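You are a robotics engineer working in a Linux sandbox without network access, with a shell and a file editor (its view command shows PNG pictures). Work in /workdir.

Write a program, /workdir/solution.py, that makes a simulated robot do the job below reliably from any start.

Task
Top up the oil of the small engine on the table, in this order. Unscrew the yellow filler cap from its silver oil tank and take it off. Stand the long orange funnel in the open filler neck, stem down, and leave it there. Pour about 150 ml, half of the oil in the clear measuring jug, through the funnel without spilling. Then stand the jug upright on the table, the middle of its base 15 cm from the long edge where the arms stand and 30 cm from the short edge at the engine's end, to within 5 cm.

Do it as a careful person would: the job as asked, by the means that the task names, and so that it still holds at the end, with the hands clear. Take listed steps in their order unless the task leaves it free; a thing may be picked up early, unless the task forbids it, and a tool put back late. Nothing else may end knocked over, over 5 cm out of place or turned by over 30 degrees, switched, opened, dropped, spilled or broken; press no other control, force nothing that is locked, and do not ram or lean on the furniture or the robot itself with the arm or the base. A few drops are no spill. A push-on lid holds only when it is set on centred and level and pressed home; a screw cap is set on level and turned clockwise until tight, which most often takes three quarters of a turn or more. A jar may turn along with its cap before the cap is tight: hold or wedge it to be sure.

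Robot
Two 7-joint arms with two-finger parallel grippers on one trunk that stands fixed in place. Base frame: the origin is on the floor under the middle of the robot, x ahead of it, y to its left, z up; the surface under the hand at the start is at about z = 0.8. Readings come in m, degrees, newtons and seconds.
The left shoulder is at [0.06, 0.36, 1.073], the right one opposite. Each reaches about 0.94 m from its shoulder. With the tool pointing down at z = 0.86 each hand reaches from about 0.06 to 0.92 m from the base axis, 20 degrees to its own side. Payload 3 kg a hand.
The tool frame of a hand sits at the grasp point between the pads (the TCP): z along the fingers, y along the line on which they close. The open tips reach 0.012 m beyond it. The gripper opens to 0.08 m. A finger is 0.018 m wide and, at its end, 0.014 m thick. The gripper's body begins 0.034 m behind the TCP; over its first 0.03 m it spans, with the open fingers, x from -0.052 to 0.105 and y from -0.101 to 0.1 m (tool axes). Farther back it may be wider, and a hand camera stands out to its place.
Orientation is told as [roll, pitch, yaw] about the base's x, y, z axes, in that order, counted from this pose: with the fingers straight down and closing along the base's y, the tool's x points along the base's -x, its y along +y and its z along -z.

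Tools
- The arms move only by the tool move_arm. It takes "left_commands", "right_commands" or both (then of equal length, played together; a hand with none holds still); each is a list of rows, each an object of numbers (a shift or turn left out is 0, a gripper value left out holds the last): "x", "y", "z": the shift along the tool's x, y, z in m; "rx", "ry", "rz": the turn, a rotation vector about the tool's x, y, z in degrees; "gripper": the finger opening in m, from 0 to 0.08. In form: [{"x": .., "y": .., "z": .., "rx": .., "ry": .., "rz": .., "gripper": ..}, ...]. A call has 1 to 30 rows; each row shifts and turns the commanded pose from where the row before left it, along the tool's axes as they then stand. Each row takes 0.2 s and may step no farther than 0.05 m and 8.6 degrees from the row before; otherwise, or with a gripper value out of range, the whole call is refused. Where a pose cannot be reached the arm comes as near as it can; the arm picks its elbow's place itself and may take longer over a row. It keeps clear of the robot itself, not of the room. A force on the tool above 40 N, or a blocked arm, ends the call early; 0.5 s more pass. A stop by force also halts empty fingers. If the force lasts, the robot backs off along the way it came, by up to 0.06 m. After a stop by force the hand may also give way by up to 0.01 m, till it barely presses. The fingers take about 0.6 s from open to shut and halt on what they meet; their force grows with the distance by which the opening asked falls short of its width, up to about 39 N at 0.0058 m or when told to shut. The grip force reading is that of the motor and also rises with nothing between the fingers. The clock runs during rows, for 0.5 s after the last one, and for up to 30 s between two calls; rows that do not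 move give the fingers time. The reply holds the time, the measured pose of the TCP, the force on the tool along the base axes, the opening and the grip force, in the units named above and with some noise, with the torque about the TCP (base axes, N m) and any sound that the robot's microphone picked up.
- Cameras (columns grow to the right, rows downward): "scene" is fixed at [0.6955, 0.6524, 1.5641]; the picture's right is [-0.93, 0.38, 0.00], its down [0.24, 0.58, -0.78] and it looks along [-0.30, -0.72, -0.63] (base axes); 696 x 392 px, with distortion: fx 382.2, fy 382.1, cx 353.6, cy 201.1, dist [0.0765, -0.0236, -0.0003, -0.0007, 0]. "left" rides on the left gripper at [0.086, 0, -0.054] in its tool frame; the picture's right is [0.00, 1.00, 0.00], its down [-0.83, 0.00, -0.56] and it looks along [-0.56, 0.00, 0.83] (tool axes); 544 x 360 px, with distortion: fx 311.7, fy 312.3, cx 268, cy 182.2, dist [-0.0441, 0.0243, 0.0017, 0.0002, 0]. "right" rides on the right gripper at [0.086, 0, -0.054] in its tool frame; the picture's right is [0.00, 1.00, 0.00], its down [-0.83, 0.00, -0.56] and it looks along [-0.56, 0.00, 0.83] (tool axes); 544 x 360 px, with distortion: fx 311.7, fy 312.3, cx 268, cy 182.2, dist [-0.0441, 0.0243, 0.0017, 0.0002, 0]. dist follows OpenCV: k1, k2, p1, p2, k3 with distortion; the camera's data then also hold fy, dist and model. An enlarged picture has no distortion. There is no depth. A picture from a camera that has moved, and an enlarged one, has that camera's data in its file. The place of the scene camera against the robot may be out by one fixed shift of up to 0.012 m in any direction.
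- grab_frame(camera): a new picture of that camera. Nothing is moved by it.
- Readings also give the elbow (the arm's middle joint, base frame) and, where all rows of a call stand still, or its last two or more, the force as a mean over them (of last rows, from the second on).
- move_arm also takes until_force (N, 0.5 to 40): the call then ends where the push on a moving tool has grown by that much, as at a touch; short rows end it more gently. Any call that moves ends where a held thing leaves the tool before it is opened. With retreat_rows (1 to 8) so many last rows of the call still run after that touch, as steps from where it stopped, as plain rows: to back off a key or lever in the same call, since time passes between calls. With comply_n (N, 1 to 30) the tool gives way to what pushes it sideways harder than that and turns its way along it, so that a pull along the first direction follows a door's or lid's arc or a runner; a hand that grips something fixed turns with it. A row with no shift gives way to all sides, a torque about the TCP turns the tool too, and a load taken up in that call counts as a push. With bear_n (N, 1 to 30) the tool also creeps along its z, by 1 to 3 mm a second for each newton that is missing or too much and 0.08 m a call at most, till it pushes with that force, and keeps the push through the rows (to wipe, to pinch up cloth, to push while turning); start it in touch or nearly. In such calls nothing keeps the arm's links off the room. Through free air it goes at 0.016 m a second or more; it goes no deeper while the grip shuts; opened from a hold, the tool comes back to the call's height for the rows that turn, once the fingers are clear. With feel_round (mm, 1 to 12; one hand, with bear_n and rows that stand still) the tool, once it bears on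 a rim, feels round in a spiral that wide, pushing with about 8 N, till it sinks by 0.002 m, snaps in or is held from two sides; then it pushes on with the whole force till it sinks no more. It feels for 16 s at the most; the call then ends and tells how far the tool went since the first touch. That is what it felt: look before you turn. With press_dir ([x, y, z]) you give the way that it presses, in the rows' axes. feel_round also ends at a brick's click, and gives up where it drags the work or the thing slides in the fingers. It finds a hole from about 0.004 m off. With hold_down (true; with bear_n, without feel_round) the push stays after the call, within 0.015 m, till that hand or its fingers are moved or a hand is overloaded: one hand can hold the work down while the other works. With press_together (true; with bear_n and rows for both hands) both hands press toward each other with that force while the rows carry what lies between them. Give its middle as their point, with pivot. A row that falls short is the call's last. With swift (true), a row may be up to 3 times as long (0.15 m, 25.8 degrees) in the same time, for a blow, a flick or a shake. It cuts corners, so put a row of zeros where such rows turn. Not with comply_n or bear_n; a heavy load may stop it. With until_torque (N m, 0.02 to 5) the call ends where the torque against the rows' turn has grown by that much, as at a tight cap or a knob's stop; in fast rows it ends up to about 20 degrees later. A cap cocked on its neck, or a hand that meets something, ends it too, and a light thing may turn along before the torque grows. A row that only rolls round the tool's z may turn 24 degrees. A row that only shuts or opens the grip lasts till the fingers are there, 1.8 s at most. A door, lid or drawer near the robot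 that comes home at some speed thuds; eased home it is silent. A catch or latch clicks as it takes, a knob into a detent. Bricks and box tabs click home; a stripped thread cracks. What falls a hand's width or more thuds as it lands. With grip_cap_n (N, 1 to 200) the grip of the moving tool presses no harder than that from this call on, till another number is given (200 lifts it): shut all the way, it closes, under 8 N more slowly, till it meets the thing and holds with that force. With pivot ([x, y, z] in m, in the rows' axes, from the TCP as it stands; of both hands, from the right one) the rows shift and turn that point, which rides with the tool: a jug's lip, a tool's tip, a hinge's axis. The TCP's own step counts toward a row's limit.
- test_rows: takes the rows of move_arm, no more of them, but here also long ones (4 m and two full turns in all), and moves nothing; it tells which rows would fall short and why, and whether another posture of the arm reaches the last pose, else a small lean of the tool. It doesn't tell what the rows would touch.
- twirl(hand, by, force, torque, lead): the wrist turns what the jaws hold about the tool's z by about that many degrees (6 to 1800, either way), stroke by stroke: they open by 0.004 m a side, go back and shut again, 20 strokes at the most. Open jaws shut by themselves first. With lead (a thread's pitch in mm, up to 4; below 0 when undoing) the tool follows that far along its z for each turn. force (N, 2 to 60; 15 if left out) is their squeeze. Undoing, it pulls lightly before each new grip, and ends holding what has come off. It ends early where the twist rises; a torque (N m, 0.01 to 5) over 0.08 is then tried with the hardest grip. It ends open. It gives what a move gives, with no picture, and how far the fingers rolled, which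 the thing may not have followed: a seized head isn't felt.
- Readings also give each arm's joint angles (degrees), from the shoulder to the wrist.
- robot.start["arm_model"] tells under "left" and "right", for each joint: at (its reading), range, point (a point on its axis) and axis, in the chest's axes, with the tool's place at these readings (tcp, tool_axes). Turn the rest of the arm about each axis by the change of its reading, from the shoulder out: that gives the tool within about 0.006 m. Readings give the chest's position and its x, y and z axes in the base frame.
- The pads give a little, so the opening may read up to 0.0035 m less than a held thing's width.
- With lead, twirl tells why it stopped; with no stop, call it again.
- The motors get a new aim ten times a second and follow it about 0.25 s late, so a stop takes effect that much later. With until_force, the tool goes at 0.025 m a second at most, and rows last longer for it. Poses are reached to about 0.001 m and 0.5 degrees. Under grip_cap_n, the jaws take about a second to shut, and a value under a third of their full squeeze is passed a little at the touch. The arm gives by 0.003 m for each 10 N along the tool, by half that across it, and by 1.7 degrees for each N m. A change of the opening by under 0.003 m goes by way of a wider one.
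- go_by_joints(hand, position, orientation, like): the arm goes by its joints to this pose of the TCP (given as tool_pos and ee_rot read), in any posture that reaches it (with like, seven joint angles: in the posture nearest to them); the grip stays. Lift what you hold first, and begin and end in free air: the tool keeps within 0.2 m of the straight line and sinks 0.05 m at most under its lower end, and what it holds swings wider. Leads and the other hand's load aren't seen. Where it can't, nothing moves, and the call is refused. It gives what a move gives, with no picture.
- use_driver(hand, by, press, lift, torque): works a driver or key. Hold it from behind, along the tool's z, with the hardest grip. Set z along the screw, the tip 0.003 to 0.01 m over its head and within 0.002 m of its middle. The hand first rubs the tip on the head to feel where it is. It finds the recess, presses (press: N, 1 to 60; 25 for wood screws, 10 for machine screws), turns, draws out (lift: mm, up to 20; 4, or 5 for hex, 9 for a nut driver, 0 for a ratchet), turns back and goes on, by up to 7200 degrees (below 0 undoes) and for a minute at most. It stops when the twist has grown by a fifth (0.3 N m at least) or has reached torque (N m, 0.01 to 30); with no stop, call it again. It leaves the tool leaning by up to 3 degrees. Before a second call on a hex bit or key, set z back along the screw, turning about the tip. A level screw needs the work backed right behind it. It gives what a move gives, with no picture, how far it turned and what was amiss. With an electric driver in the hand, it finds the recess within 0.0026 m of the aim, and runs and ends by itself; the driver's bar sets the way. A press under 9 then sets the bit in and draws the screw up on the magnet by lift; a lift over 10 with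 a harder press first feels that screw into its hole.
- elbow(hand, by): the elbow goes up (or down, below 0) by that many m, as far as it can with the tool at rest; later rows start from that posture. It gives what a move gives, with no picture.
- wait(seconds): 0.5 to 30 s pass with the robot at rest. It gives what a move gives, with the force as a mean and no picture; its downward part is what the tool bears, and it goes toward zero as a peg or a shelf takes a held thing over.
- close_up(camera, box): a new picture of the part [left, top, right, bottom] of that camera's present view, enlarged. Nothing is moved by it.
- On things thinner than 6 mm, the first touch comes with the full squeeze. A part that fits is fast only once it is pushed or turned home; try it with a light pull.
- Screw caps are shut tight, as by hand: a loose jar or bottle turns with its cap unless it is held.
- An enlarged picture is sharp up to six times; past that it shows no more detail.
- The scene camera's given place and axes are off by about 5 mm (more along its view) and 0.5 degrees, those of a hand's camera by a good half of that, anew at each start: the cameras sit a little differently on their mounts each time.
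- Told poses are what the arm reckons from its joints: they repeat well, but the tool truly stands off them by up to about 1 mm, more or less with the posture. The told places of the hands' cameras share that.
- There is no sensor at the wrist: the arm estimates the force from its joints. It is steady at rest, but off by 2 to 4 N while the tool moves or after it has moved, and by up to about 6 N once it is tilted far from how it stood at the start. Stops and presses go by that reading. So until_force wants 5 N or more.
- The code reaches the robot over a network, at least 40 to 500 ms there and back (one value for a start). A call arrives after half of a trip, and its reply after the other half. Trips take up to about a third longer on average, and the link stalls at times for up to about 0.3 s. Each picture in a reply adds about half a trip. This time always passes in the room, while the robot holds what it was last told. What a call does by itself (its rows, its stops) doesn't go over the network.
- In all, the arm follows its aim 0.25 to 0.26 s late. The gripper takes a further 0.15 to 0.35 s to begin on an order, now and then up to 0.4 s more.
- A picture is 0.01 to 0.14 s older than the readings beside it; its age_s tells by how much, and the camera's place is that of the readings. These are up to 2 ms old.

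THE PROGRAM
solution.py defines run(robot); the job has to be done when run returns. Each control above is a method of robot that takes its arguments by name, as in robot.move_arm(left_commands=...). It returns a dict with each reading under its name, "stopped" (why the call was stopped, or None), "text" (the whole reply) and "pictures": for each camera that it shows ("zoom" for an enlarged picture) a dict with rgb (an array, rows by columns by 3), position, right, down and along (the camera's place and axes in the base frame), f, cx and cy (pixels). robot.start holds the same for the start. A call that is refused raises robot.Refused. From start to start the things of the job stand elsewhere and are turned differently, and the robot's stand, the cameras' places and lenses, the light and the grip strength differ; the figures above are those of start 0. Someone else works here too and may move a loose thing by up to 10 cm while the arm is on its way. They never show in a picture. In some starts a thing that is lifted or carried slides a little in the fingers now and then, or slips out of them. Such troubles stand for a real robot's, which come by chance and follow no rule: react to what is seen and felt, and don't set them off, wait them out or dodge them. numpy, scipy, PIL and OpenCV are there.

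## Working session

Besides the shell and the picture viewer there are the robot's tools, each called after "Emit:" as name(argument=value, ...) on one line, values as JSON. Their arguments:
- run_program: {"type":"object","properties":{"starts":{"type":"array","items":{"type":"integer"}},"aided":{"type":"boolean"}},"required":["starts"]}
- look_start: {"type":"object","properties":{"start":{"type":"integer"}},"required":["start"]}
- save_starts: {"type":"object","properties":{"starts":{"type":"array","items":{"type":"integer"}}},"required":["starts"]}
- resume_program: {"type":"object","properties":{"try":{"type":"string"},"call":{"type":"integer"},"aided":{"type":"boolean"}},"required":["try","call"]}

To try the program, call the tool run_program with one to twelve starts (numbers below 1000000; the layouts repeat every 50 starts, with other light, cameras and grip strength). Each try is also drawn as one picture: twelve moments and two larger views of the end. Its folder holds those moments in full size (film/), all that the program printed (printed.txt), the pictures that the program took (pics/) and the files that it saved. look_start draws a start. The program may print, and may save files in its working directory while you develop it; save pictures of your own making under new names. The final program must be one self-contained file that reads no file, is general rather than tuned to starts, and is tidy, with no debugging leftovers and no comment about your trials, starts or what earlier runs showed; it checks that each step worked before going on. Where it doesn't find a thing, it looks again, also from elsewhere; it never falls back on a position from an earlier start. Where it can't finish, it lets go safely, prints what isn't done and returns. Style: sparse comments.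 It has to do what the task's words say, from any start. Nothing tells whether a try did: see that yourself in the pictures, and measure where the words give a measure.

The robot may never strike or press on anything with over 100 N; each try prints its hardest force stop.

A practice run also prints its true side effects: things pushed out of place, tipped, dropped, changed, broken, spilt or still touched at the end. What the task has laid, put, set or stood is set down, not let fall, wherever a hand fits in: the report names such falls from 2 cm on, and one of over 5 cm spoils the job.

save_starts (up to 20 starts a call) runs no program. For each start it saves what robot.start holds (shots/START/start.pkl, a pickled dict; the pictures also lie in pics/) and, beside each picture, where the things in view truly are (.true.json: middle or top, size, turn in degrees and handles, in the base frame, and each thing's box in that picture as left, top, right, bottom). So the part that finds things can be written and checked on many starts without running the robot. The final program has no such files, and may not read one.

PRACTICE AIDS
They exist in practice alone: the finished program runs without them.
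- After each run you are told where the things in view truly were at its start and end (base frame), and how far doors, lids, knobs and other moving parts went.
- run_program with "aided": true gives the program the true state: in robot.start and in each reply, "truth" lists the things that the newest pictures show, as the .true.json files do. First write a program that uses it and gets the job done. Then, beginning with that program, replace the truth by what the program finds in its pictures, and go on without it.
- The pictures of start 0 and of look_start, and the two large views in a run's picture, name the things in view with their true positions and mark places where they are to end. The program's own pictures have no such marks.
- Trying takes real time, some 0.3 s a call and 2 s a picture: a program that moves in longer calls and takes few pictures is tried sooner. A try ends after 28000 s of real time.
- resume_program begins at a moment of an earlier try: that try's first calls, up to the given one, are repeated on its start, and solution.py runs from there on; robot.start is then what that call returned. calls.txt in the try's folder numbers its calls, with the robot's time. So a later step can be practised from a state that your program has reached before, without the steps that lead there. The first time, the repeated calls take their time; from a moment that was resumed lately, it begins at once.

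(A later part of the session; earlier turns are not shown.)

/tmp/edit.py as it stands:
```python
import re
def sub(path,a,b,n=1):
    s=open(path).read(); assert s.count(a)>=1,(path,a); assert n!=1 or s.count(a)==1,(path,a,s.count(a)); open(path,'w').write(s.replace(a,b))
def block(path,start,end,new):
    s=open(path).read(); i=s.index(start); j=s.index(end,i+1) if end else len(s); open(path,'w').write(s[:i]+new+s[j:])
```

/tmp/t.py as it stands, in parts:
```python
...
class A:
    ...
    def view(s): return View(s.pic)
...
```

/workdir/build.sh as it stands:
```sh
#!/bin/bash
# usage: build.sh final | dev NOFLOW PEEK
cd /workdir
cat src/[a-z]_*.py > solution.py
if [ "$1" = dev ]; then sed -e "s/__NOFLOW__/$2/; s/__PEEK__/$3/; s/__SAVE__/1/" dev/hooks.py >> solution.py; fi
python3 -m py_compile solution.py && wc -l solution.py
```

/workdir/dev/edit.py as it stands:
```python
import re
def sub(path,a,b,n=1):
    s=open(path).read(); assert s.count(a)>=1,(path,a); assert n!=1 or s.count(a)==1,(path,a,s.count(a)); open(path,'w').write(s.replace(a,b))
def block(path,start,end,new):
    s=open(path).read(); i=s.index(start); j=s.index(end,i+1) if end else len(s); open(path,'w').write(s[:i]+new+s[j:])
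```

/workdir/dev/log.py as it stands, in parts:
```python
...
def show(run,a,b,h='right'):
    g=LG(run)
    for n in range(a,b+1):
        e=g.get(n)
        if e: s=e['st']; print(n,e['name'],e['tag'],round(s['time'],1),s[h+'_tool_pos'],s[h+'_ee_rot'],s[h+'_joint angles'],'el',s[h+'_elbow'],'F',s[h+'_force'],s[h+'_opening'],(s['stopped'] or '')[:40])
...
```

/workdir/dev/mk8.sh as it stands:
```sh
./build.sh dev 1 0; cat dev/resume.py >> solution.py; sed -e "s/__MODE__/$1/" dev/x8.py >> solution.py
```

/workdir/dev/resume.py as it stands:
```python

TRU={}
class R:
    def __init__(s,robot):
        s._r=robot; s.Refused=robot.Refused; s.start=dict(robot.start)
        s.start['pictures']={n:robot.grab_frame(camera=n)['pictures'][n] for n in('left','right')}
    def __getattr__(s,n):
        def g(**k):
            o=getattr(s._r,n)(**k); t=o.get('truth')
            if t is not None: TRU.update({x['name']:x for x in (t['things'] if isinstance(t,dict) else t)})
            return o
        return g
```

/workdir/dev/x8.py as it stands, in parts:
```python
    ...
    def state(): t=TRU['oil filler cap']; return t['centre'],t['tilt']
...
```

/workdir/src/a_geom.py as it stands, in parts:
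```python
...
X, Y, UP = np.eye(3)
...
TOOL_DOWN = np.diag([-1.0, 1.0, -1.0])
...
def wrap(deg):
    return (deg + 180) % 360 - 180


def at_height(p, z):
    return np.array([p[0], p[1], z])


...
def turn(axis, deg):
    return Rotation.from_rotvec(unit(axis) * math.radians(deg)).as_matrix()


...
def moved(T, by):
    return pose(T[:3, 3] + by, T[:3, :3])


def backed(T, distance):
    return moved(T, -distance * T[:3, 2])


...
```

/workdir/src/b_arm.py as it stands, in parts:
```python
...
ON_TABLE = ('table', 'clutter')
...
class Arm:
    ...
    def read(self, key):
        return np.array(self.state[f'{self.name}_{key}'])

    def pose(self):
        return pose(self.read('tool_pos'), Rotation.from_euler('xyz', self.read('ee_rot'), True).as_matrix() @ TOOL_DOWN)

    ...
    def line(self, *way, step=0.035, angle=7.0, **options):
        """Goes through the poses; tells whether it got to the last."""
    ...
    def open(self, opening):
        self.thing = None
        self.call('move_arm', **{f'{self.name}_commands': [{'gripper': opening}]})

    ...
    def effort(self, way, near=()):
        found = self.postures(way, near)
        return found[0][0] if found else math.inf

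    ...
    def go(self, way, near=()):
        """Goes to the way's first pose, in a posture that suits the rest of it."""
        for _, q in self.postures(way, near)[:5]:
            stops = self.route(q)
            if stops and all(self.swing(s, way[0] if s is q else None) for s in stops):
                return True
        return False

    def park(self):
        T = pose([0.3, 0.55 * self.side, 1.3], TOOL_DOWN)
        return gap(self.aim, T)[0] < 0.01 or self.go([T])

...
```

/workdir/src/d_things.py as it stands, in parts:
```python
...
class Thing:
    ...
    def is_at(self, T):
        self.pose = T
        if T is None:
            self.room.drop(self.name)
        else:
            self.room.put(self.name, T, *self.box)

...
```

View /workdir/runs/032_start126/film.png

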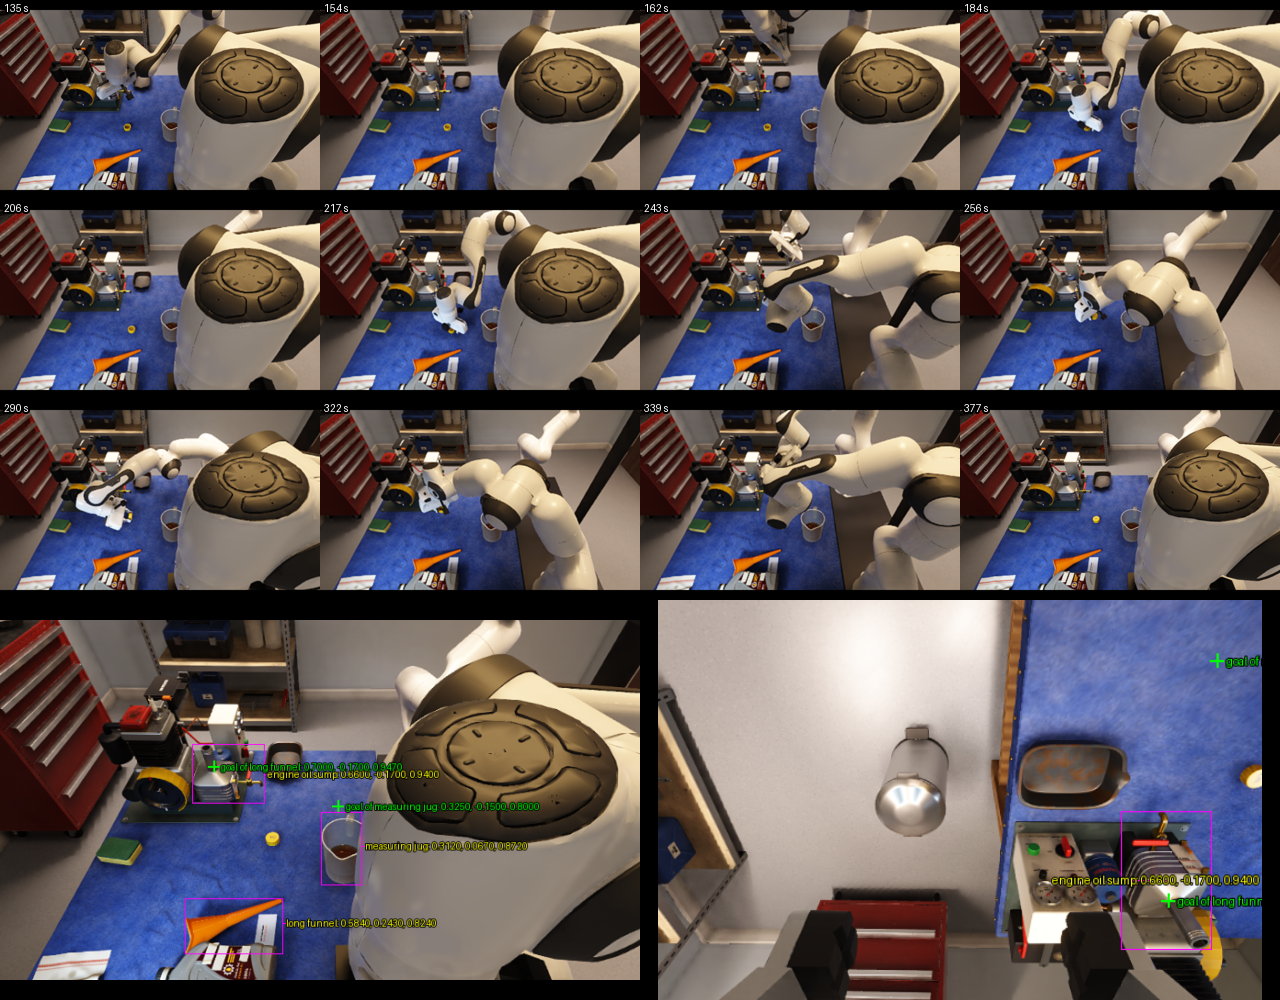

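```bash
cd /workdir && cat > /tmp/a.py <<'E'
exec(open('/workdir/dev/log.py').read())
show('032_start126',25,30); show('032_start126',45,53,'left')
E
python3 /tmp/a.py | cut -c1-220; bash dev/mk8.sh "[(180,65,0.04),(120,65,0.04),(240,65,0.04)]"
```

```text
25 move_arm take 180.7 [0.5658, 0.0381, 0.8859] [-0.1, -0.1, 60.1] [22.2, 30.6, 17.4, 105.8, -12.6, 45.4, -13.9] el [0.262, -0.2511, 1.3052] F [1.1, -0.1, 1.1] 0.058 
26 move_arm take 184.4 [0.5654, 0.0376, 0.8157] [-0.1, 0.0, 60.1] [23.7, 38.0, 15.2, 105.3, -15.2, 38.5, -12.2] el [0.287, -0.2371, 1.2731] F [0.3, 0.9, 1.6] 0.058 
27 move_arm take 186.4 [0.5656, 0.0381, 0.8158] [-0.1, -0.1, 60.1] [23.8, 38.1, 15.2, 105.2, -15.2, 38.6, -12.2] el [0.287, -0.2358, 1.273] F [-0.4, -0.5, 1.9] 0.0377 
28 move_arm take 188.7 [0.5653, 0.038, 0.9168] [-0.2, -0.1, 60.1] [21.6, 27.6, 18.2, 105.5, -11.3, 48.5, -14.6] el [0.251, -0.257, 1.317] F [1.0, 1.1, -1.0] 0.038 
29 go_by_joints hand_over 191.3 [0.4203, 0.0792, 1.0754] [33.1, 5.6, 31.2] [25.5, 3.6, 16.2, 116.9, 36.8, 63.8, -5.8] el [0.1391, -0.2969, 1.383] F [-1.1, -1.8, 0.9] 0.0 stopped (right hand): the held thing lef
30 move_arm  193.0 [0.4219, 0.0793, 1.0738] [33.0, 5.6, 31.3] [25.5, 3.7, 16.2, 116.8, 36.6, 63.8, -5.8] el [0.1399, -0.296, 1.3828] F [-0.5, -0.6, 1.9] 0.08 
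45 move_arm take 221.1 [0.3003, 0.5503, 1.3] [0.1, 0.2, 0.0] [-41.3, -41.5, 1.8, 122.3, 1.0, 99.3, -39.9] el [-0.0491, 0.2609, 1.3639] F [-1.0, 1.0, 0.6] 0.08 
46 go_by_joints hand_over 225.4 [0.3, 0.5503, 1.3] [0.1, 0.2, -0.1] [-41.3, -41.5, 1.8, 122.3, 1.0, 99.3, -39.9] el [-0.0491, 0.2609, 1.3639] F [-1.4, 0.5, 1.0] 0.08 
47 move_arm hand_over 227.0 [0.3002, 0.5502, 1.3001] [0.1, 0.2, -0.1] [-41.3, -41.5, 1.8, 122.3, 1.0, 99.3, -39.9] el [-0.0491, 0.2609, 1.3639] F [-1.1, 0.4, 1.1] 0.058 
48 go_by_joints hand_over 230.1 [0.4499, 0.2138, 1.1605] [-90.2, -45.0, 0.1] [-15.8, -18.1, 4.7, 147.8, 83.9, 99.7, -85.4] el [0.0428, 0.348, 1.399] F [-0.9, 0.8, 1.0] 0.058 
49 move_arm hand_over 232.7 [0.4499, 0.0537, 1.1595] [-90.1, -45.0, 0.0] [-3.1, -17.3, 18.7, 146.3, 103.7, 82.2, -85.0] el [0.042, 0.333, 1.398] F [1.0, 0.5, 1.1] 0.058 
50 move_arm hand_over 235.4 [0.4499, 0.0145, 1.1601] [-90.0, -45.0, 0.0] [-0.5, -15.1, 22.1, 143.7, 107.8, 77.5, -85.6] el [0.0519, 0.3292, 1.3981] F [0.3, 1.3, 1.0] 0.058 
51 move_arm hand_over 237.5 [0.4514, 0.0148, 1.159] [-89.8, -44.9, 0.1] [-0.5, -15.0, 22.1, 143.7, 107.8, 77.2, -85.5] el [0.0519, 0.3292, 1.3981] F [4.0, 1.9, 1.4] 0.038 
52 move_arm hand_over 240.7 [0.4501, 0.0138, 1.1599] [-89.8, -44.9, 0.0] [-0.4, -15.2, 22.2, 143.7, 107.8, 77.3, -85.4] el [0.051, 0.329, 1.398] F [0.0, 1.8, 1.2] 0.038 
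53 move_arm hand_over 243.2 [0.4499, 0.014, 1.1599] [-89.9, -44.9, 0.0] [-0.4, -15.2, 22.1, 143.8, 107.9, 77.3, -85.4] el [0.051, 0.329, 1.398] F [-0.1, 0.9, 0.9] 0.038 
1571 solution.py
```

Emit:
resume_program(try="runs/025_start100", call=68, aided=true)

```text
start 100: the program ran to its end; ended at 269 s after 88 calls; force stops 2, the hardest at 44 N; side effects: none; picture: runs/033_start100/film.png
truly, at the start (base frame, m): engine oil sump middle [0.66, -0.17, 0.94], turned -90.0 degrees; long funnel middle [0.584, 0.243, 0.824], turned 118.0 degrees; oil filler neck top [0.7, -0.17, 0.947], turned -90.0 degrees; measuring jug middle [0.332, 0.111, 0.872], turned 122.0 degrees; table front strip top [0.305, 0.35, 0.8], turned -90.0 degrees; throttle lever middle [0.798, -0.247, 1.127], turned to -0.0 degrees (shut 0.0, open 40.0); sooty spark plug middle [0.799, -0.17, 1.15], turned -90.0 degrees; air filter latch middle [0.787, -0.378, 1.131], turned to 0.0 degrees (shut 0.0, open 90.0); oil filler cap middle [0.7, -0.17, 1.021], turned -90.0 degrees; air filter lid middle [0.831, -0.338, 1.118], turned to -0.0 degrees (shut 0.0, open 105.0); choke lever middle [0.798, -0.266, 1.047], turned to -0.0 degrees (shut 0.0, open 40.0)
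truly, at the end (base frame, m): engine oil sump middle [0.66, -0.17, 0.94], turned -90.0 degrees; long funnel middle [0.584, 0.243, 0.824], turned 118.0 degrees; oil filler neck top [0.7, -0.17, 0.947], turned -90.0 degrees; measuring jug middle [0.329, 0.111, 0.872], turned 121.0 degrees; table front strip top [0.305, 0.35, 0.8], turned -90.0 degrees
truly, parts that move: throttle lever turns from 0 (shut) to 40 (open) degrees: -0 at the start, -0 to -0 on the way, -0 at the end; air filter latch turns from 0 (shut) to 90 (open) degrees: 0 at the start, 0 to 0 on the way, 0 at the end; air filter lid turns from 0 (shut) to 105 (open) degrees: -0 at the start, -0 to -0 on the way, -0 at the end; choke lever turns from 0 (shut) to 40 (open) degrees: -0 at the start, -0 to -0 on the way, -0 at the end; oil drain valve turns from 0 (shut) to 90 (open) degrees: 0 at the start, 0 to 1.8 on the way, 1.8 at the end; flywheel turns from 0 (shut) to 360 (open) degrees: 0 at the start, 0 to 0 on the way, 0 at the end; battery master switch turns from 0 (shut) to 90 (open) degrees: 0 at the start, 0 to 0 on the way, 0 at the end; crank button slides from 0 (shut) to 4 (open) mm: -0 at the start, -0 to -0 on the way, -0 at the end
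go False
  stop 17 143.0  move_arm stopped in row 19 (right hand): the force on the tool passed its limit at 40 N (the readings are from after the stop); the commanded pose is now the measured on
  short 17  right [ 0.096 33.905] [  41.7   23.1  -14.3  110.4   13.9   63.  -126.8]
before ([0.564, -0.081, 0.809], 0)
  lettering 26 0.168 ([0.564, -0.081, 0.809], 0)
22-27 t=160 see_cap (True, (array([ 0.5628, -0.0845,  0.8   ]), array([-0.,  0.,  1.]), np.False_))
righted True ([0.564, -0.081, 0.809], 0)
go False
  stop 29 165.2  move_arm stopped in row 16 (right hand): the force on the tool passed its limit at 44 N (the readings are from after the stop); the commanded pose is now the measured on
  short 29  right [ 0.039 11.993] [  70.5   34.6  -45.7  116.7   49.9   50.2 -118.1]
  stop 31 170.3  move_arm stopped in row 14 (right hand): the arm was blocked (forearm on something outside); the commanded pose is now the measured one
  short 31  right [ 0.065 18.472] [104.5  59.1 -67.8 111.1   9.2  50.6 -81.8]
  stop 33 172.8  move_arm stopped in row 2 (right hand): the arm was blocked (forearm on something outside); the commanded pose is now the measured one
  short 33  right [ 0.134 17.405] [104.7  59.9 -68.1 110.3   8.7  51.3 -80.7]
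before ([0.564, -0.081, 0.809], 0)
  lettering 38 0.17 ([0.564, -0.081, 0.809], 0)
34-39 t=178 see_cap (True, (array([ 0.5625, -0.0842,  0.8   ]), array([-0., -0.,  1.]), np.False_))
righted True ([0.564, -0.081, 0.809], 0)
go False
before ([0.544, -0.039, 0.809], 180)
  lettering 50 0.0 ([0.544, -0.039, 0.809], 180)
46-51 t=200 see_cap (True, (array([ 0.5429, -0.0409,  0.8   ]), array([-0.    ,  0.0001,  1.    ]), np.True_))
52-60 t=220 take (True, 'left', 'cap', 0.0377)
60-69 t=242 hand_over ('left', 'right')
  REFUSED 70 go_by_joints it found no way there; nothing moved
  REFUSED 71 go_by_joints it found no way there; nothing moved
  REFUSED 72 go_by_joints it found no way there; nothing moved
  REFUSED 73 go_by_joints it found no way there; nothing moved
  REFUSED 74 go_by_joints it found no way there; nothing moved
  lettering 84 0.189 ([0.56, 0.02, 0.809], 0)
80-85 t=265 see_cap (True, (array([0.5595, 0.0164, 0.8   ]), array([-0.,  0.,  1.]), np.False_))
righted True ([0.56, 0.02, 0.809], 0)
```

```bash
cd /workdir && python3 - <<'E'
exec(open('/workdir/dev/edit.py').read())
block('/workdir/dev/x8.py',"                C=np.array(state()[0])","            job.cap.is_at(None)",'''                C=np.array(state()[0]); job.left.park(); job.right.park(); opts=[]
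                for arm in (job.right,job.left):
                    for y0 in range(0,360,60):
                        for y1 in (y0-45,y0,y0+45):
                            T=pose(at_height(C,0.8165),turn(UP,y0)@turn(Y,-20)@TOOL_DOWN)
                            P=pose(at_height(wish+[-0.03,0.04,0],0.8+mode[2]),turn(UP,y1)@turn(Y,mode[1])@TOOL_DOWN)
                            way=[backed(T,0.1),T,moved(T,0.1*UP),moved(P,0.08*UP),P]
                            opts.append((arm.effort(way[:4],(*ON_TABLE,'cap'))+abs(wrap(y1-mode[0]))/30,arm,way))
                e,arm,way=min(opts,key=lambda o:o[0]); T,P=way[1],way[-1]
                arm.open(0.06)
                if e==math.inf or not arm.go(way[:4],(*ON_TABLE,'cap')): print('no go'); continue
                arm.line(T,step=0.01); arm.open(0.0)
                arm.line(*way[2:4]); arm.line(P,until_force=8); print(arm.pose()[:3,3]); arm.open(0.06); arm.line(backed(arm.aim,0.05),moved(P,0.2*UP)); arm.view()
''')
E
bash dev/mk8.sh "[(180,66,0.03),(100,66,0.03),(250,66,0.03)]"
```

```text
1571 solution.py
```

Emit:
resume_program(try="runs/025_start100", call=68, aided=true)

```text
start 100: the program ran to its end; ended at 149 s after 21 calls; force stops 0; side effects: none; picture: runs/034_start100/film.png
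truly, at the start (base frame, m): engine oil sump middle [0.66, -0.17, 0.94], turned -90.0 degrees; long funnel middle [0.584, 0.243, 0.824], turned 118.0 degrees; oil filler neck top [0.7, -0.17, 0.947], turned -90.0 degrees; measuring jug middle [0.332, 0.111, 0.872], turned 122.0 degrees; table front strip top [0.305, 0.35, 0.8], turned -90.0 degrees; throttle lever middle [0.798, -0.247, 1.127], turned to -0.0 degrees (shut 0.0, open 40.0); sooty spark plug middle [0.799, -0.17, 1.15], turned -90.0 degrees; air filter latch middle [0.787, -0.378, 1.131], turned to 0.0 degrees (shut 0.0, open 90.0); oil filler cap middle [0.7, -0.17, 1.021], turned -90.0 degrees; air filter lid middle [0.831, -0.338, 1.118], turned to -0.0 degrees (shut 0.0, open 105.0); choke lever middle [0.798, -0.266, 1.047], turned to -0.0 degrees (shut 0.0, open 40.0)
truly, at the end (base frame, m): engine oil sump middle [0.66, -0.17, 0.94], turned -90.0 degrees; long funnel middle [0.584, 0.243, 0.824], turned 118.0 degrees; oil filler neck top [0.7, -0.17, 0.947], turned -90.0 degrees; measuring jug middle [0.332, 0.111, 0.872], turned 122.0 degrees; table front strip top [0.305, 0.35, 0.8], turned -90.0 degrees
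truly, parts that move: throttle lever turns from 0 (shut) to 40 (open) degrees: -0 at the start, -0 to -0 on the way, -0 at the end; air filter latch turns from 0 (shut) to 90 (open) degrees: 0 at the start, 0 to 0 on the way, 0 at the end; air filter lid turns from 0 (shut) to 105 (open) degrees: -0 at the start, -0 to -0 on the way, -0 at the end; choke lever turns from 0 (shut) to 40 (open) degrees: -0 at the start, -0 to -0 on the way, -0 at the end; oil drain valve turns from 0 (shut) to 90 (open) degrees: 0 at the start, 0 to 0 on the way, 0 at the end; flywheel turns from 0 (shut) to 360 (open) degrees: 0 at the start, 0 to 0 on the way, 0 at the end
no go
no go
no go
```

```bash
cd /workdir && ls && cat build.sh && wc -l src/*.py && ls runs | tail -5
```

```text
__pycache__
build.sh
dev
pics
runs
shots
solution.py
src
start0
view
#!/bin/bash
# usage: build.sh final | dev NOFLOW PEEK
cd /workdir
cat src/[a-z]_*.py > solution.py
if [ "$1" = dev ]; then sed -e "s/__NOFLOW__/$2/; s/__PEEK__/$3/; s/__SAVE__/1/" dev/hooks.py >> solution.py; fi
python3 -m py_compile solution.py && wc -l solution.py
  106 src/a_geom.py
  296 src/b_arm.py
  344 src/c_view.py
  180 src/d_things.py
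  555 src/e_job.py
 1481 total
030_start100
031_start126
032_start126
033_start100
034_start100
```

```bash
cd /workdir && cat src/a_geom.py src/b_arm.py
```

```text
"""Top up a small engine's oil: cap off, funnel in, pour 150 ml, stand the jug on its place."""
import itertools
import math
import warnings

import cv2
import numpy as np
from scipy.ndimage import map_coordinates
from scipy.spatial.transform import Rotation

X, Y, UP = np.eye(3)
TABLE = 0.8
TOOL_DOWN = np.diag([-1.0, 1.0, -1.0])


class Failed(Exception):
    """A step that cannot be finished."""


class Dropped(Exception):
    """What a hand held has left it."""


# ---------------------------------------------------------------- geometry

def unit(v):
    v = np.asarray(v, float)
    return v / np.linalg.norm(v, axis=-1, keepdims=True)


def az(deg):
    a = np.radians(deg)
    return np.stack([np.cos(a), np.sin(a), np.zeros_like(a)], -1)


def azimuth(v):
    return math.degrees(math.atan2(v[1], v[0]))


def wrap(deg):
    return (deg + 180) % 360 - 180


def at_height(p, z):
    return np.array([p[0], p[1], z])


def apart(a, b):
    return math.hypot(a[0] - b[0], a[1] - b[1])


def pose(p=(0, 0, 0), R=np.eye(3)):
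    T = np.eye(4)
    T[:3, :3], T[:3, 3] = R, p
    return T


def turn(axis, deg):
    return Rotation.from_rotvec(unit(axis) * math.radians(deg)).as_matrix()


def turn_onto(a, b):
    return Rotation.align_vectors([b], [a])[0].as_matrix()


def axes(z, x):
    z = unit(z)
    x = unit(x - z * (x @ z))
    return np.column_stack([x, np.cross(z, x), z])


def moved(T, by):
    return pose(T[:3, 3] + by, T[:3, :3])


def backed(T, distance):
    return moved(T, -distance * T[:3, 2])


def apply(T, points):
    return np.asarray(points) @ T[:3, :3].T + T[:3, 3]


def inv(T):
    return np.linalg.inv(T)


def gap(A, B):
    """Distance (m) and angle (degrees) between two poses."""
    angle = Rotation.from_matrix(A[:3, :3].T @ B[:3, :3]).magnitude()
    return np.linalg.norm(A[:3, 3] - B[:3, 3]), math.degrees(angle)


def between(way, step, angle):
    """The poses along a way, its first left out, no farther apart than step and angle."""
    out = []
    for A, B in zip(way, way[1:]):
        distance, degrees = gap(A, B)
        n = max(1, math.ceil(max(distance / step, degrees / angle) - 1e-6))
        spin = Rotation.from_matrix(A[:3, :3].T @ B[:3, :3]).as_rotvec()
        for f in np.arange(1, n + 1) / n:
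            out.append(pose(A[:3, 3] + f * (B[:3, 3] - A[:3, 3]),
                            A[:3, :3] @ Rotation.from_rotvec(f * spin).as_matrix()))
    return out


# ---------------------------------------------------------------- arms

# Balls (x, y, z, radius) round the hand, in the tool frame.
HAND_BALLS = np.array([
    [0, 0.04, -0.01, 0.02], [0, -0.04, -0.01, 0.02], [0, 0.068, -0.065, 0.042],
    [0, -0.068, -0.065, 0.042], [0, 0, -0.08, 0.055], [0.09, 0, -0.065, 0.032],
    [0, 0, -0.14, 0.06], [0, 0, -0.22, 0.065]])
LINK_RADII = np.array([0.072, 0.072, 0.066, 0.066, 0.072, 0.066, 0.05, 0.06, 0.06])
LINKS = len(LINK_RADII)
ON_TABLE = ('table', 'clutter')
AT_ENGINE = ('engine', 'tank', 'neck')


class Chain:
    """Kinematics of one arm, for many postures (radians) at once."""

    def __init__(self, model, chest):
        self.at = np.radians(model['at'])
        self.low, self.high = np.radians(model['range']).T + np.radians([[3], [-3]])
        self.low[3] = math.radians(31)  # keeps the elbow short of full stretch
        self.points = apply(chest, model['point'])
        self.axes = unit(model['axis']) @ chest[:3, :3].T
        self.tool = chest @ pose(model['tcp'], Rotation.from_matrix(np.array(model['tool_axes']).T).as_matrix())
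        self.cross = np.array([np.cross(np.eye(3), a) for a in self.axes])

    def forward(self, q):
        d = (q - self.at)[..., None, None]
        spins = np.eye(3) + np.sin(d) * self.cross + (1 - np.cos(d)) * (self.cross @ self.cross)
        R, t = np.tile(np.eye(3), (len(q), 1, 1)), np.zeros((len(q), 3))
        points, directions = np.empty((2, len(q), 7, 3))
        for i in range(7):
            points[:, i], directions[:, i] = R @ self.points[i] + t, R @ self.axes[i]
            R = R @ spins[:, i]
            t = points[:, i] - R @ self.points[i]
        return R @ self.tool[:3, 3] + t, R @ self.tool[:3, :3], points, directions

    def solve(self, T, q, steps):
        middle, half = (self.low + self.high) / 2, (self.high - self.low) / 2
        for i in range(steps + 1):
            q = np.clip(q, self.low, self.high)
            p, R, points, directions = self.forward(q)
            spin = Rotation.from_matrix(T[:3, :3] @ R.transpose(0, 2, 1)).as_rotvec()
            error = np.hstack([T[:3, 3] - p, 0.3 * spin])
            size = np.linalg.norm(error, axis=1)
            if i == steps:
                return q, size < 1.5e-3
            Jt = np.concatenate([np.cross(directions, p[:, None] - points), 0.3 * directions], 2)
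            J = Jt.transpose(0, 2, 1)
            back = Jt @ np.linalg.inv(J @ Jt + (2e-5 + 0.02 * size ** 2)[:, None, None] * np.eye(6))
            pull = -0.08 * (i < 0.6 * steps - 1) * ((q - middle) / half)[..., None] ** 7
            dq = (back @ (error[..., None] - J @ pull) + pull)[..., 0]
            q = q + dq / np.maximum(1, 2 * np.abs(dq).max(1, keepdims=True))

    def balls(self, q, hand):
        p, R, points, directions = self.forward(q)
        shoulder, elbow, wrist = points[:, 1], points[:, 3], points[:, 5]
        hinge, bulge = directions[:, 3], directions[:, 5]
        links = [shoulder + f * (elbow - shoulder) + out * hinge for f, out in ((0.33, 0), (0.66, 0), (1, 0.04), (1, -0.04))]
        links += [elbow + f * (wrist - elbow) + out * bulge
                  for f, out in ((0.25, 0), (0.5, 0.03), (0.75, 0.07), (1, 0), (1, 0.078))]
        centres = np.concatenate([np.stack(links, 1), hand[:, :3] @ R.transpose(0, 2, 1) + p[:, None]], 1)
        return centres, np.r_[LINK_RADII, hand[:, 3]]


class Room:
    """What the arms keep clear of: named rounded boxes."""

    def __init__(self):
        self.boxes = {}
        self.put('table', pose(), [-2, -2, 0], [2, 2, TABLE])
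        self.put('post', pose(), [-0.06, 0, 0], [0, 0, 2], 0.035)
        self.put('clutter', pose(), [0.3, -2, 0], [2, 2, TABLE + 0.08])

    def put(self, name, frame, low, high, radius=0.0):
        low, high = np.array(low, float), np.array(high, float)
        self.boxes[name] = inv(frame @ pose((low + high) / 2)), (high - low) / 2, radius

    def drop(self, name):
        self.boxes.pop(name, None)

    def distance(self, points, without=()):
        out = np.full(points.shape[:-1], 1.0)
        for name, (to_box, half, radius) in self.boxes.items():
            if name not in without:
                d = np.abs(apply(to_box, points)) - half
                out = np.minimum(out, np.linalg.norm(np.maximum(d, 0), axis=-1) + np.minimum(d.max(-1), 0) - radius)
        return out


class Arm:
    def __init__(self, robot, state, room, name):
        self.robot, self.state, self.room, self.name = robot, state, room, name
        self.side = 1 if name == 'left' else -1
        self.chain = Chain(state['arm_model'][name], pose(state['chest position'], np.array(state['chest axes']).T))
        self.shoulder = self.chain.points[1]
        self.aim = self.pose()
        self.mount = inv(self.aim) @ View(state['pictures'][name]).pose
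        self.lens = View(state['pictures'][name])
        self.other = None
        self.thing, self.held, self.width = None, None, 0.0
        self.random = np.random.default_rng(0)

    def read(self, key):
        return np.array(self.state[f'{self.name}_{key}'])

    def pose(self):
        return pose(self.read('tool_pos'), Rotation.from_euler('xyz', self.read('ee_rot'), True).as_matrix() @ TOOL_DOWN)

    def joints(self):
        return np.radians(self.read('joint angles'))

    def call(self, control, **arguments):
        reply = getattr(self.robot, control)(**arguments)
        self.state.update(reply)
        if self.thing and self.read('opening') < 0.4 * self.width:
            self.aim = self.pose()
            raise Dropped
        return not reply['stopped']

    def hand(self):
        """Balls round the hand and what it holds."""
        if not self.thing:
            return HAND_BALLS
        return np.vstack([HAND_BALLS, np.c_[apply(self.held, self.thing.balls[:, :3]), self.thing.balls[:, 3]]])

    def carrying(self, T):
        """The tool's pose that puts what it holds at T."""
        return T @ inv(self.held)

    # Straight moves. Rows are steps from the commanded pose, which self.aim follows.

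    def rows(self, poses):
        out = []
        for A, B in zip([self.aim] + poses, poses):
            step = inv(A) @ B
            values = np.r_[step[:3, 3], Rotation.from_matrix(step[:3, :3]).as_rotvec(degrees=True)]
            out.append(dict(zip(('x', 'y', 'z', 'rx', 'ry', 'rz'), map(float, values))))
        return out

    def line(self, *way, step=0.035, angle=7.0, **options):
        """Goes through the poses; tells whether it got to the last."""
        poses = between([self.aim, *way], step, angle)
        size = math.ceil(len(poses) / math.ceil(len(poses) / 30))
        for i in range(0, len(poses), size):
            part = poses[i:i + size]
            done = self.call('move_arm', **{f'{self.name}_commands': self.rows(part)}, **options)
            now = self.pose()
            distance, degrees = gap(now, part[-1])
            if not done or distance > 0.008 or degrees > 4:
                fine = between([self.aim, *part], 0.0005, 0.5)
                nearest = min(fine, key=lambda T: np.abs(T - now)[:3].dot([0.1, 0.1, 0.1, 1]).sum())
                self.aim = nearest if not done and gap(now, nearest)[0] < 0.005 else now
                return False
            self.aim = part[-1]
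        return True

    def shift(self, by, **options):
        return self.line(moved(self.aim, np.asarray(by)), **options)

    def open(self, opening):
        self.thing = None
        self.call('move_arm', **{f'{self.name}_commands': [{'gripper': opening}]})

    def shut_on(self, thing, held):
        """Tells whether the fingers stopped at the thing's width."""
        self.open(0.0)
        self.width, self.held = float(self.read('opening')), held
        if thing.widths[0] < self.width < thing.widths[1]:
            self.thing = thing
        return self.thing is not None

    # Free moves, by the joints.

    def clearance(self, q, hand, near=()):
        """Room left round each ball in the postures q; the hand may come near the named things."""
        centres, radii = self.chain.balls(q, hand)
        theirs, their_radii = self.other.chain.balls(self.other.joints()[None], self.other.hand())
        to_arm = (np.linalg.norm(centres[:, :, None] - theirs[0], axis=-1) - their_radii).min(-1) - 0.01
        to_room = np.hstack([self.room.distance(centres[:, :LINKS]), self.room.distance(centres[:, LINKS:], near)])
        return np.minimum(to_arm, to_room) - radii

    def strain(self, q, way, near):
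        """How hard it is to go on straight along the way from each of the postures q."""
        chain = self.chain
        elbow = chain.forward(q)[2][:, 3]
        room, margin = self.clearance(q, HAND_BALLS, near).min(1), np.minimum(q - chain.low, chain.high - q)
        through = np.ones(len(q), bool)
        for T in between(way, 0.04, 10):
            after, good = chain.solve(T, q, 4)
            through &= good & (np.abs(after - q).max(1) < 0.6)
            if not through.any():
                break
            q = after
            room = np.minimum(room, self.clearance(q, HAND_BALLS, near).min(1))
            margin = np.minimum(margin, np.minimum(q - chain.low, chain.high - q))
        cost = (12 * np.maximum(0, 0.3 - margin).sum(1) + 60 * np.maximum(0, 0.05 - room)
                + 15 * np.maximum(0, self.shoulder[2] + 0.17 - elbow[:, 2]))
        return np.where(through & (room > 0.008), cost, math.inf)

    def strain_on(self, way, near):
        return self.strain(self.joints()[None], [self.aim, *way], near)[0]

    def postures(self, way, near=()):
        """Postures at the way's first pose that get through the rest of it: (cost, joints), best first."""
        chain, now = self.chain, self.joints()
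        if max(np.linalg.norm(apply(T, [0, 0, -0.207]) - self.shoulder) for T in way) > 0.81:
            return []
        seeds = now + self.random.normal(size=(48, 7)) * np.linspace(0, 1.2, 48)[:, None]
        seeds[1::2, 6] = self.random.uniform(chain.low[6], chain.high[6], 24)
        q, good = chain.solve(way[0], seeds, 30)
        if not good.any():
            return []
        q = q[good]
        cost = self.strain(q, way, near) + 0.15 * np.abs(q - now).sum(1)
        return [(cost[i], q[i]) for i in np.argsort(cost) if cost[i] < math.inf]

    def effort(self, way, near=()):
        found = self.postures(way, near)
        return found[0][0] if found else math.inf

    def passable(self, a, b):
        room = self.clearance(np.linspace(a, b, 3 + int(np.abs(b - a).max() / 0.06)), self.hand())
        return (room > np.minimum(0.035, np.minimum(room[0], room[-1])) - 0.004).all()

    def route(self, goal):
        now = self.joints()
        if self.passable(now, goal):
            return [goal]
        stops = (now + goal) / 2 + self.random.normal(size=(200, 7)) * self.random.uniform(0.1, 0.7, (200, 1))
        stops = np.clip(stops, self.chain.low, self.chain.high)
        stops = stops[self.clearance(stops, self.hand()).min(1) > 0.045]
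        length = np.linalg.norm(stops - now, axis=1) + np.linalg.norm(stops - goal, axis=1)
        for stop in stops[np.argsort(length)[:60]]:
            if self.passable(now, stop) and self.passable(stop, goal):
                return [stop, goal]
        return None

    def swing(self, goal, T=None):
        """One joint move, halved until the tool stays near its straight line."""
        now = self.joints()
        p, R, _, _ = self.chain.forward(np.linspace(now, goal, 13))
        stray = np.linalg.norm(p - np.linspace(p[0], p[-1], 13), axis=1).max()
        if stray > 0.16 or p[:, 2].min() < min(p[0, 2], p[-1, 2]) - 0.035:
            return self.swing((now + goal) / 2) and self.swing(goal, T)
        T = pose(p[-1], R[-1]) if T is None else T
        with warnings.catch_warnings():
            warnings.simplefilter('ignore')
            angles = Rotation.from_matrix(T[:3, :3] @ TOOL_DOWN).as_euler('xyz', degrees=True)
        try:
            done = self.call('go_by_joints', hand=self.name, position=T[:3, 3].tolist(),
                             orientation=angles.tolist(), like=np.degrees(goal).tolist())
        except self.robot.Refused:
            return False
        done = done and gap(self.pose(), T)[0] < 0.008
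        self.aim = T if done else self.pose()
        return done

    def go(self, way, near=()):
        """Goes to the way's first pose, in a posture that suits the rest of it."""
        for _, q in self.postures(way, near)[:5]:
            stops = self.route(q)
            if stops and all(self.swing(s, way[0] if s is q else None) for s in stops):
                return True
        return False

    def park(self):
        T = pose([0.3, 0.55 * self.side, 1.3], TOOL_DOWN)
        return gap(self.aim, T)[0] < 0.01 or self.go([T])

    # The hand's camera.

    def eye_pose(self, eye, target, down):
        along = unit(target - eye)
        return pose(eye, axes(along, np.cross(down, along))) @ inv(self.mount)

    def look_from(self, eyes, target, downs):
        """Points the camera at the target from the place that comes easiest; earlier ones are preferred."""
        poses = [self.eye_pose(eye, target, down) for eye in eyes for down in downs]
        efforts = [self.effort([T]) + i / len(poses) for i, T in enumerate(poses)]
        return any(self.go([poses[i]]) for i in np.argsort(efforts)[:3] if efforts[i] < math.inf)

    def view(self):
        return View(self.robot.grab_frame(camera=self.name)['pictures'][self.name])

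    def zoom(self, target, span):
        """An enlarged picture, about span metres high at the target."""
        local = apply(inv(self.pose() @ self.mount), target)
        u, v = self.lens.project(apply(self.lens.pose, local))
        h, w = self.lens.rgb.shape[:2]
        high = float(np.clip(span * self.lens.f[1] / local[2], h / 6, h - 2)) / 2
        wide = high * w / h
        u, v = np.clip(u, wide, w - wide), np.clip(v, high, h - high)
        box = [int(u - wide), int(v - high), int(u + wide), int(v + high)]
        return View(self.robot.close_up(camera=self.name, box=box)['pictures']['zoom'])
```

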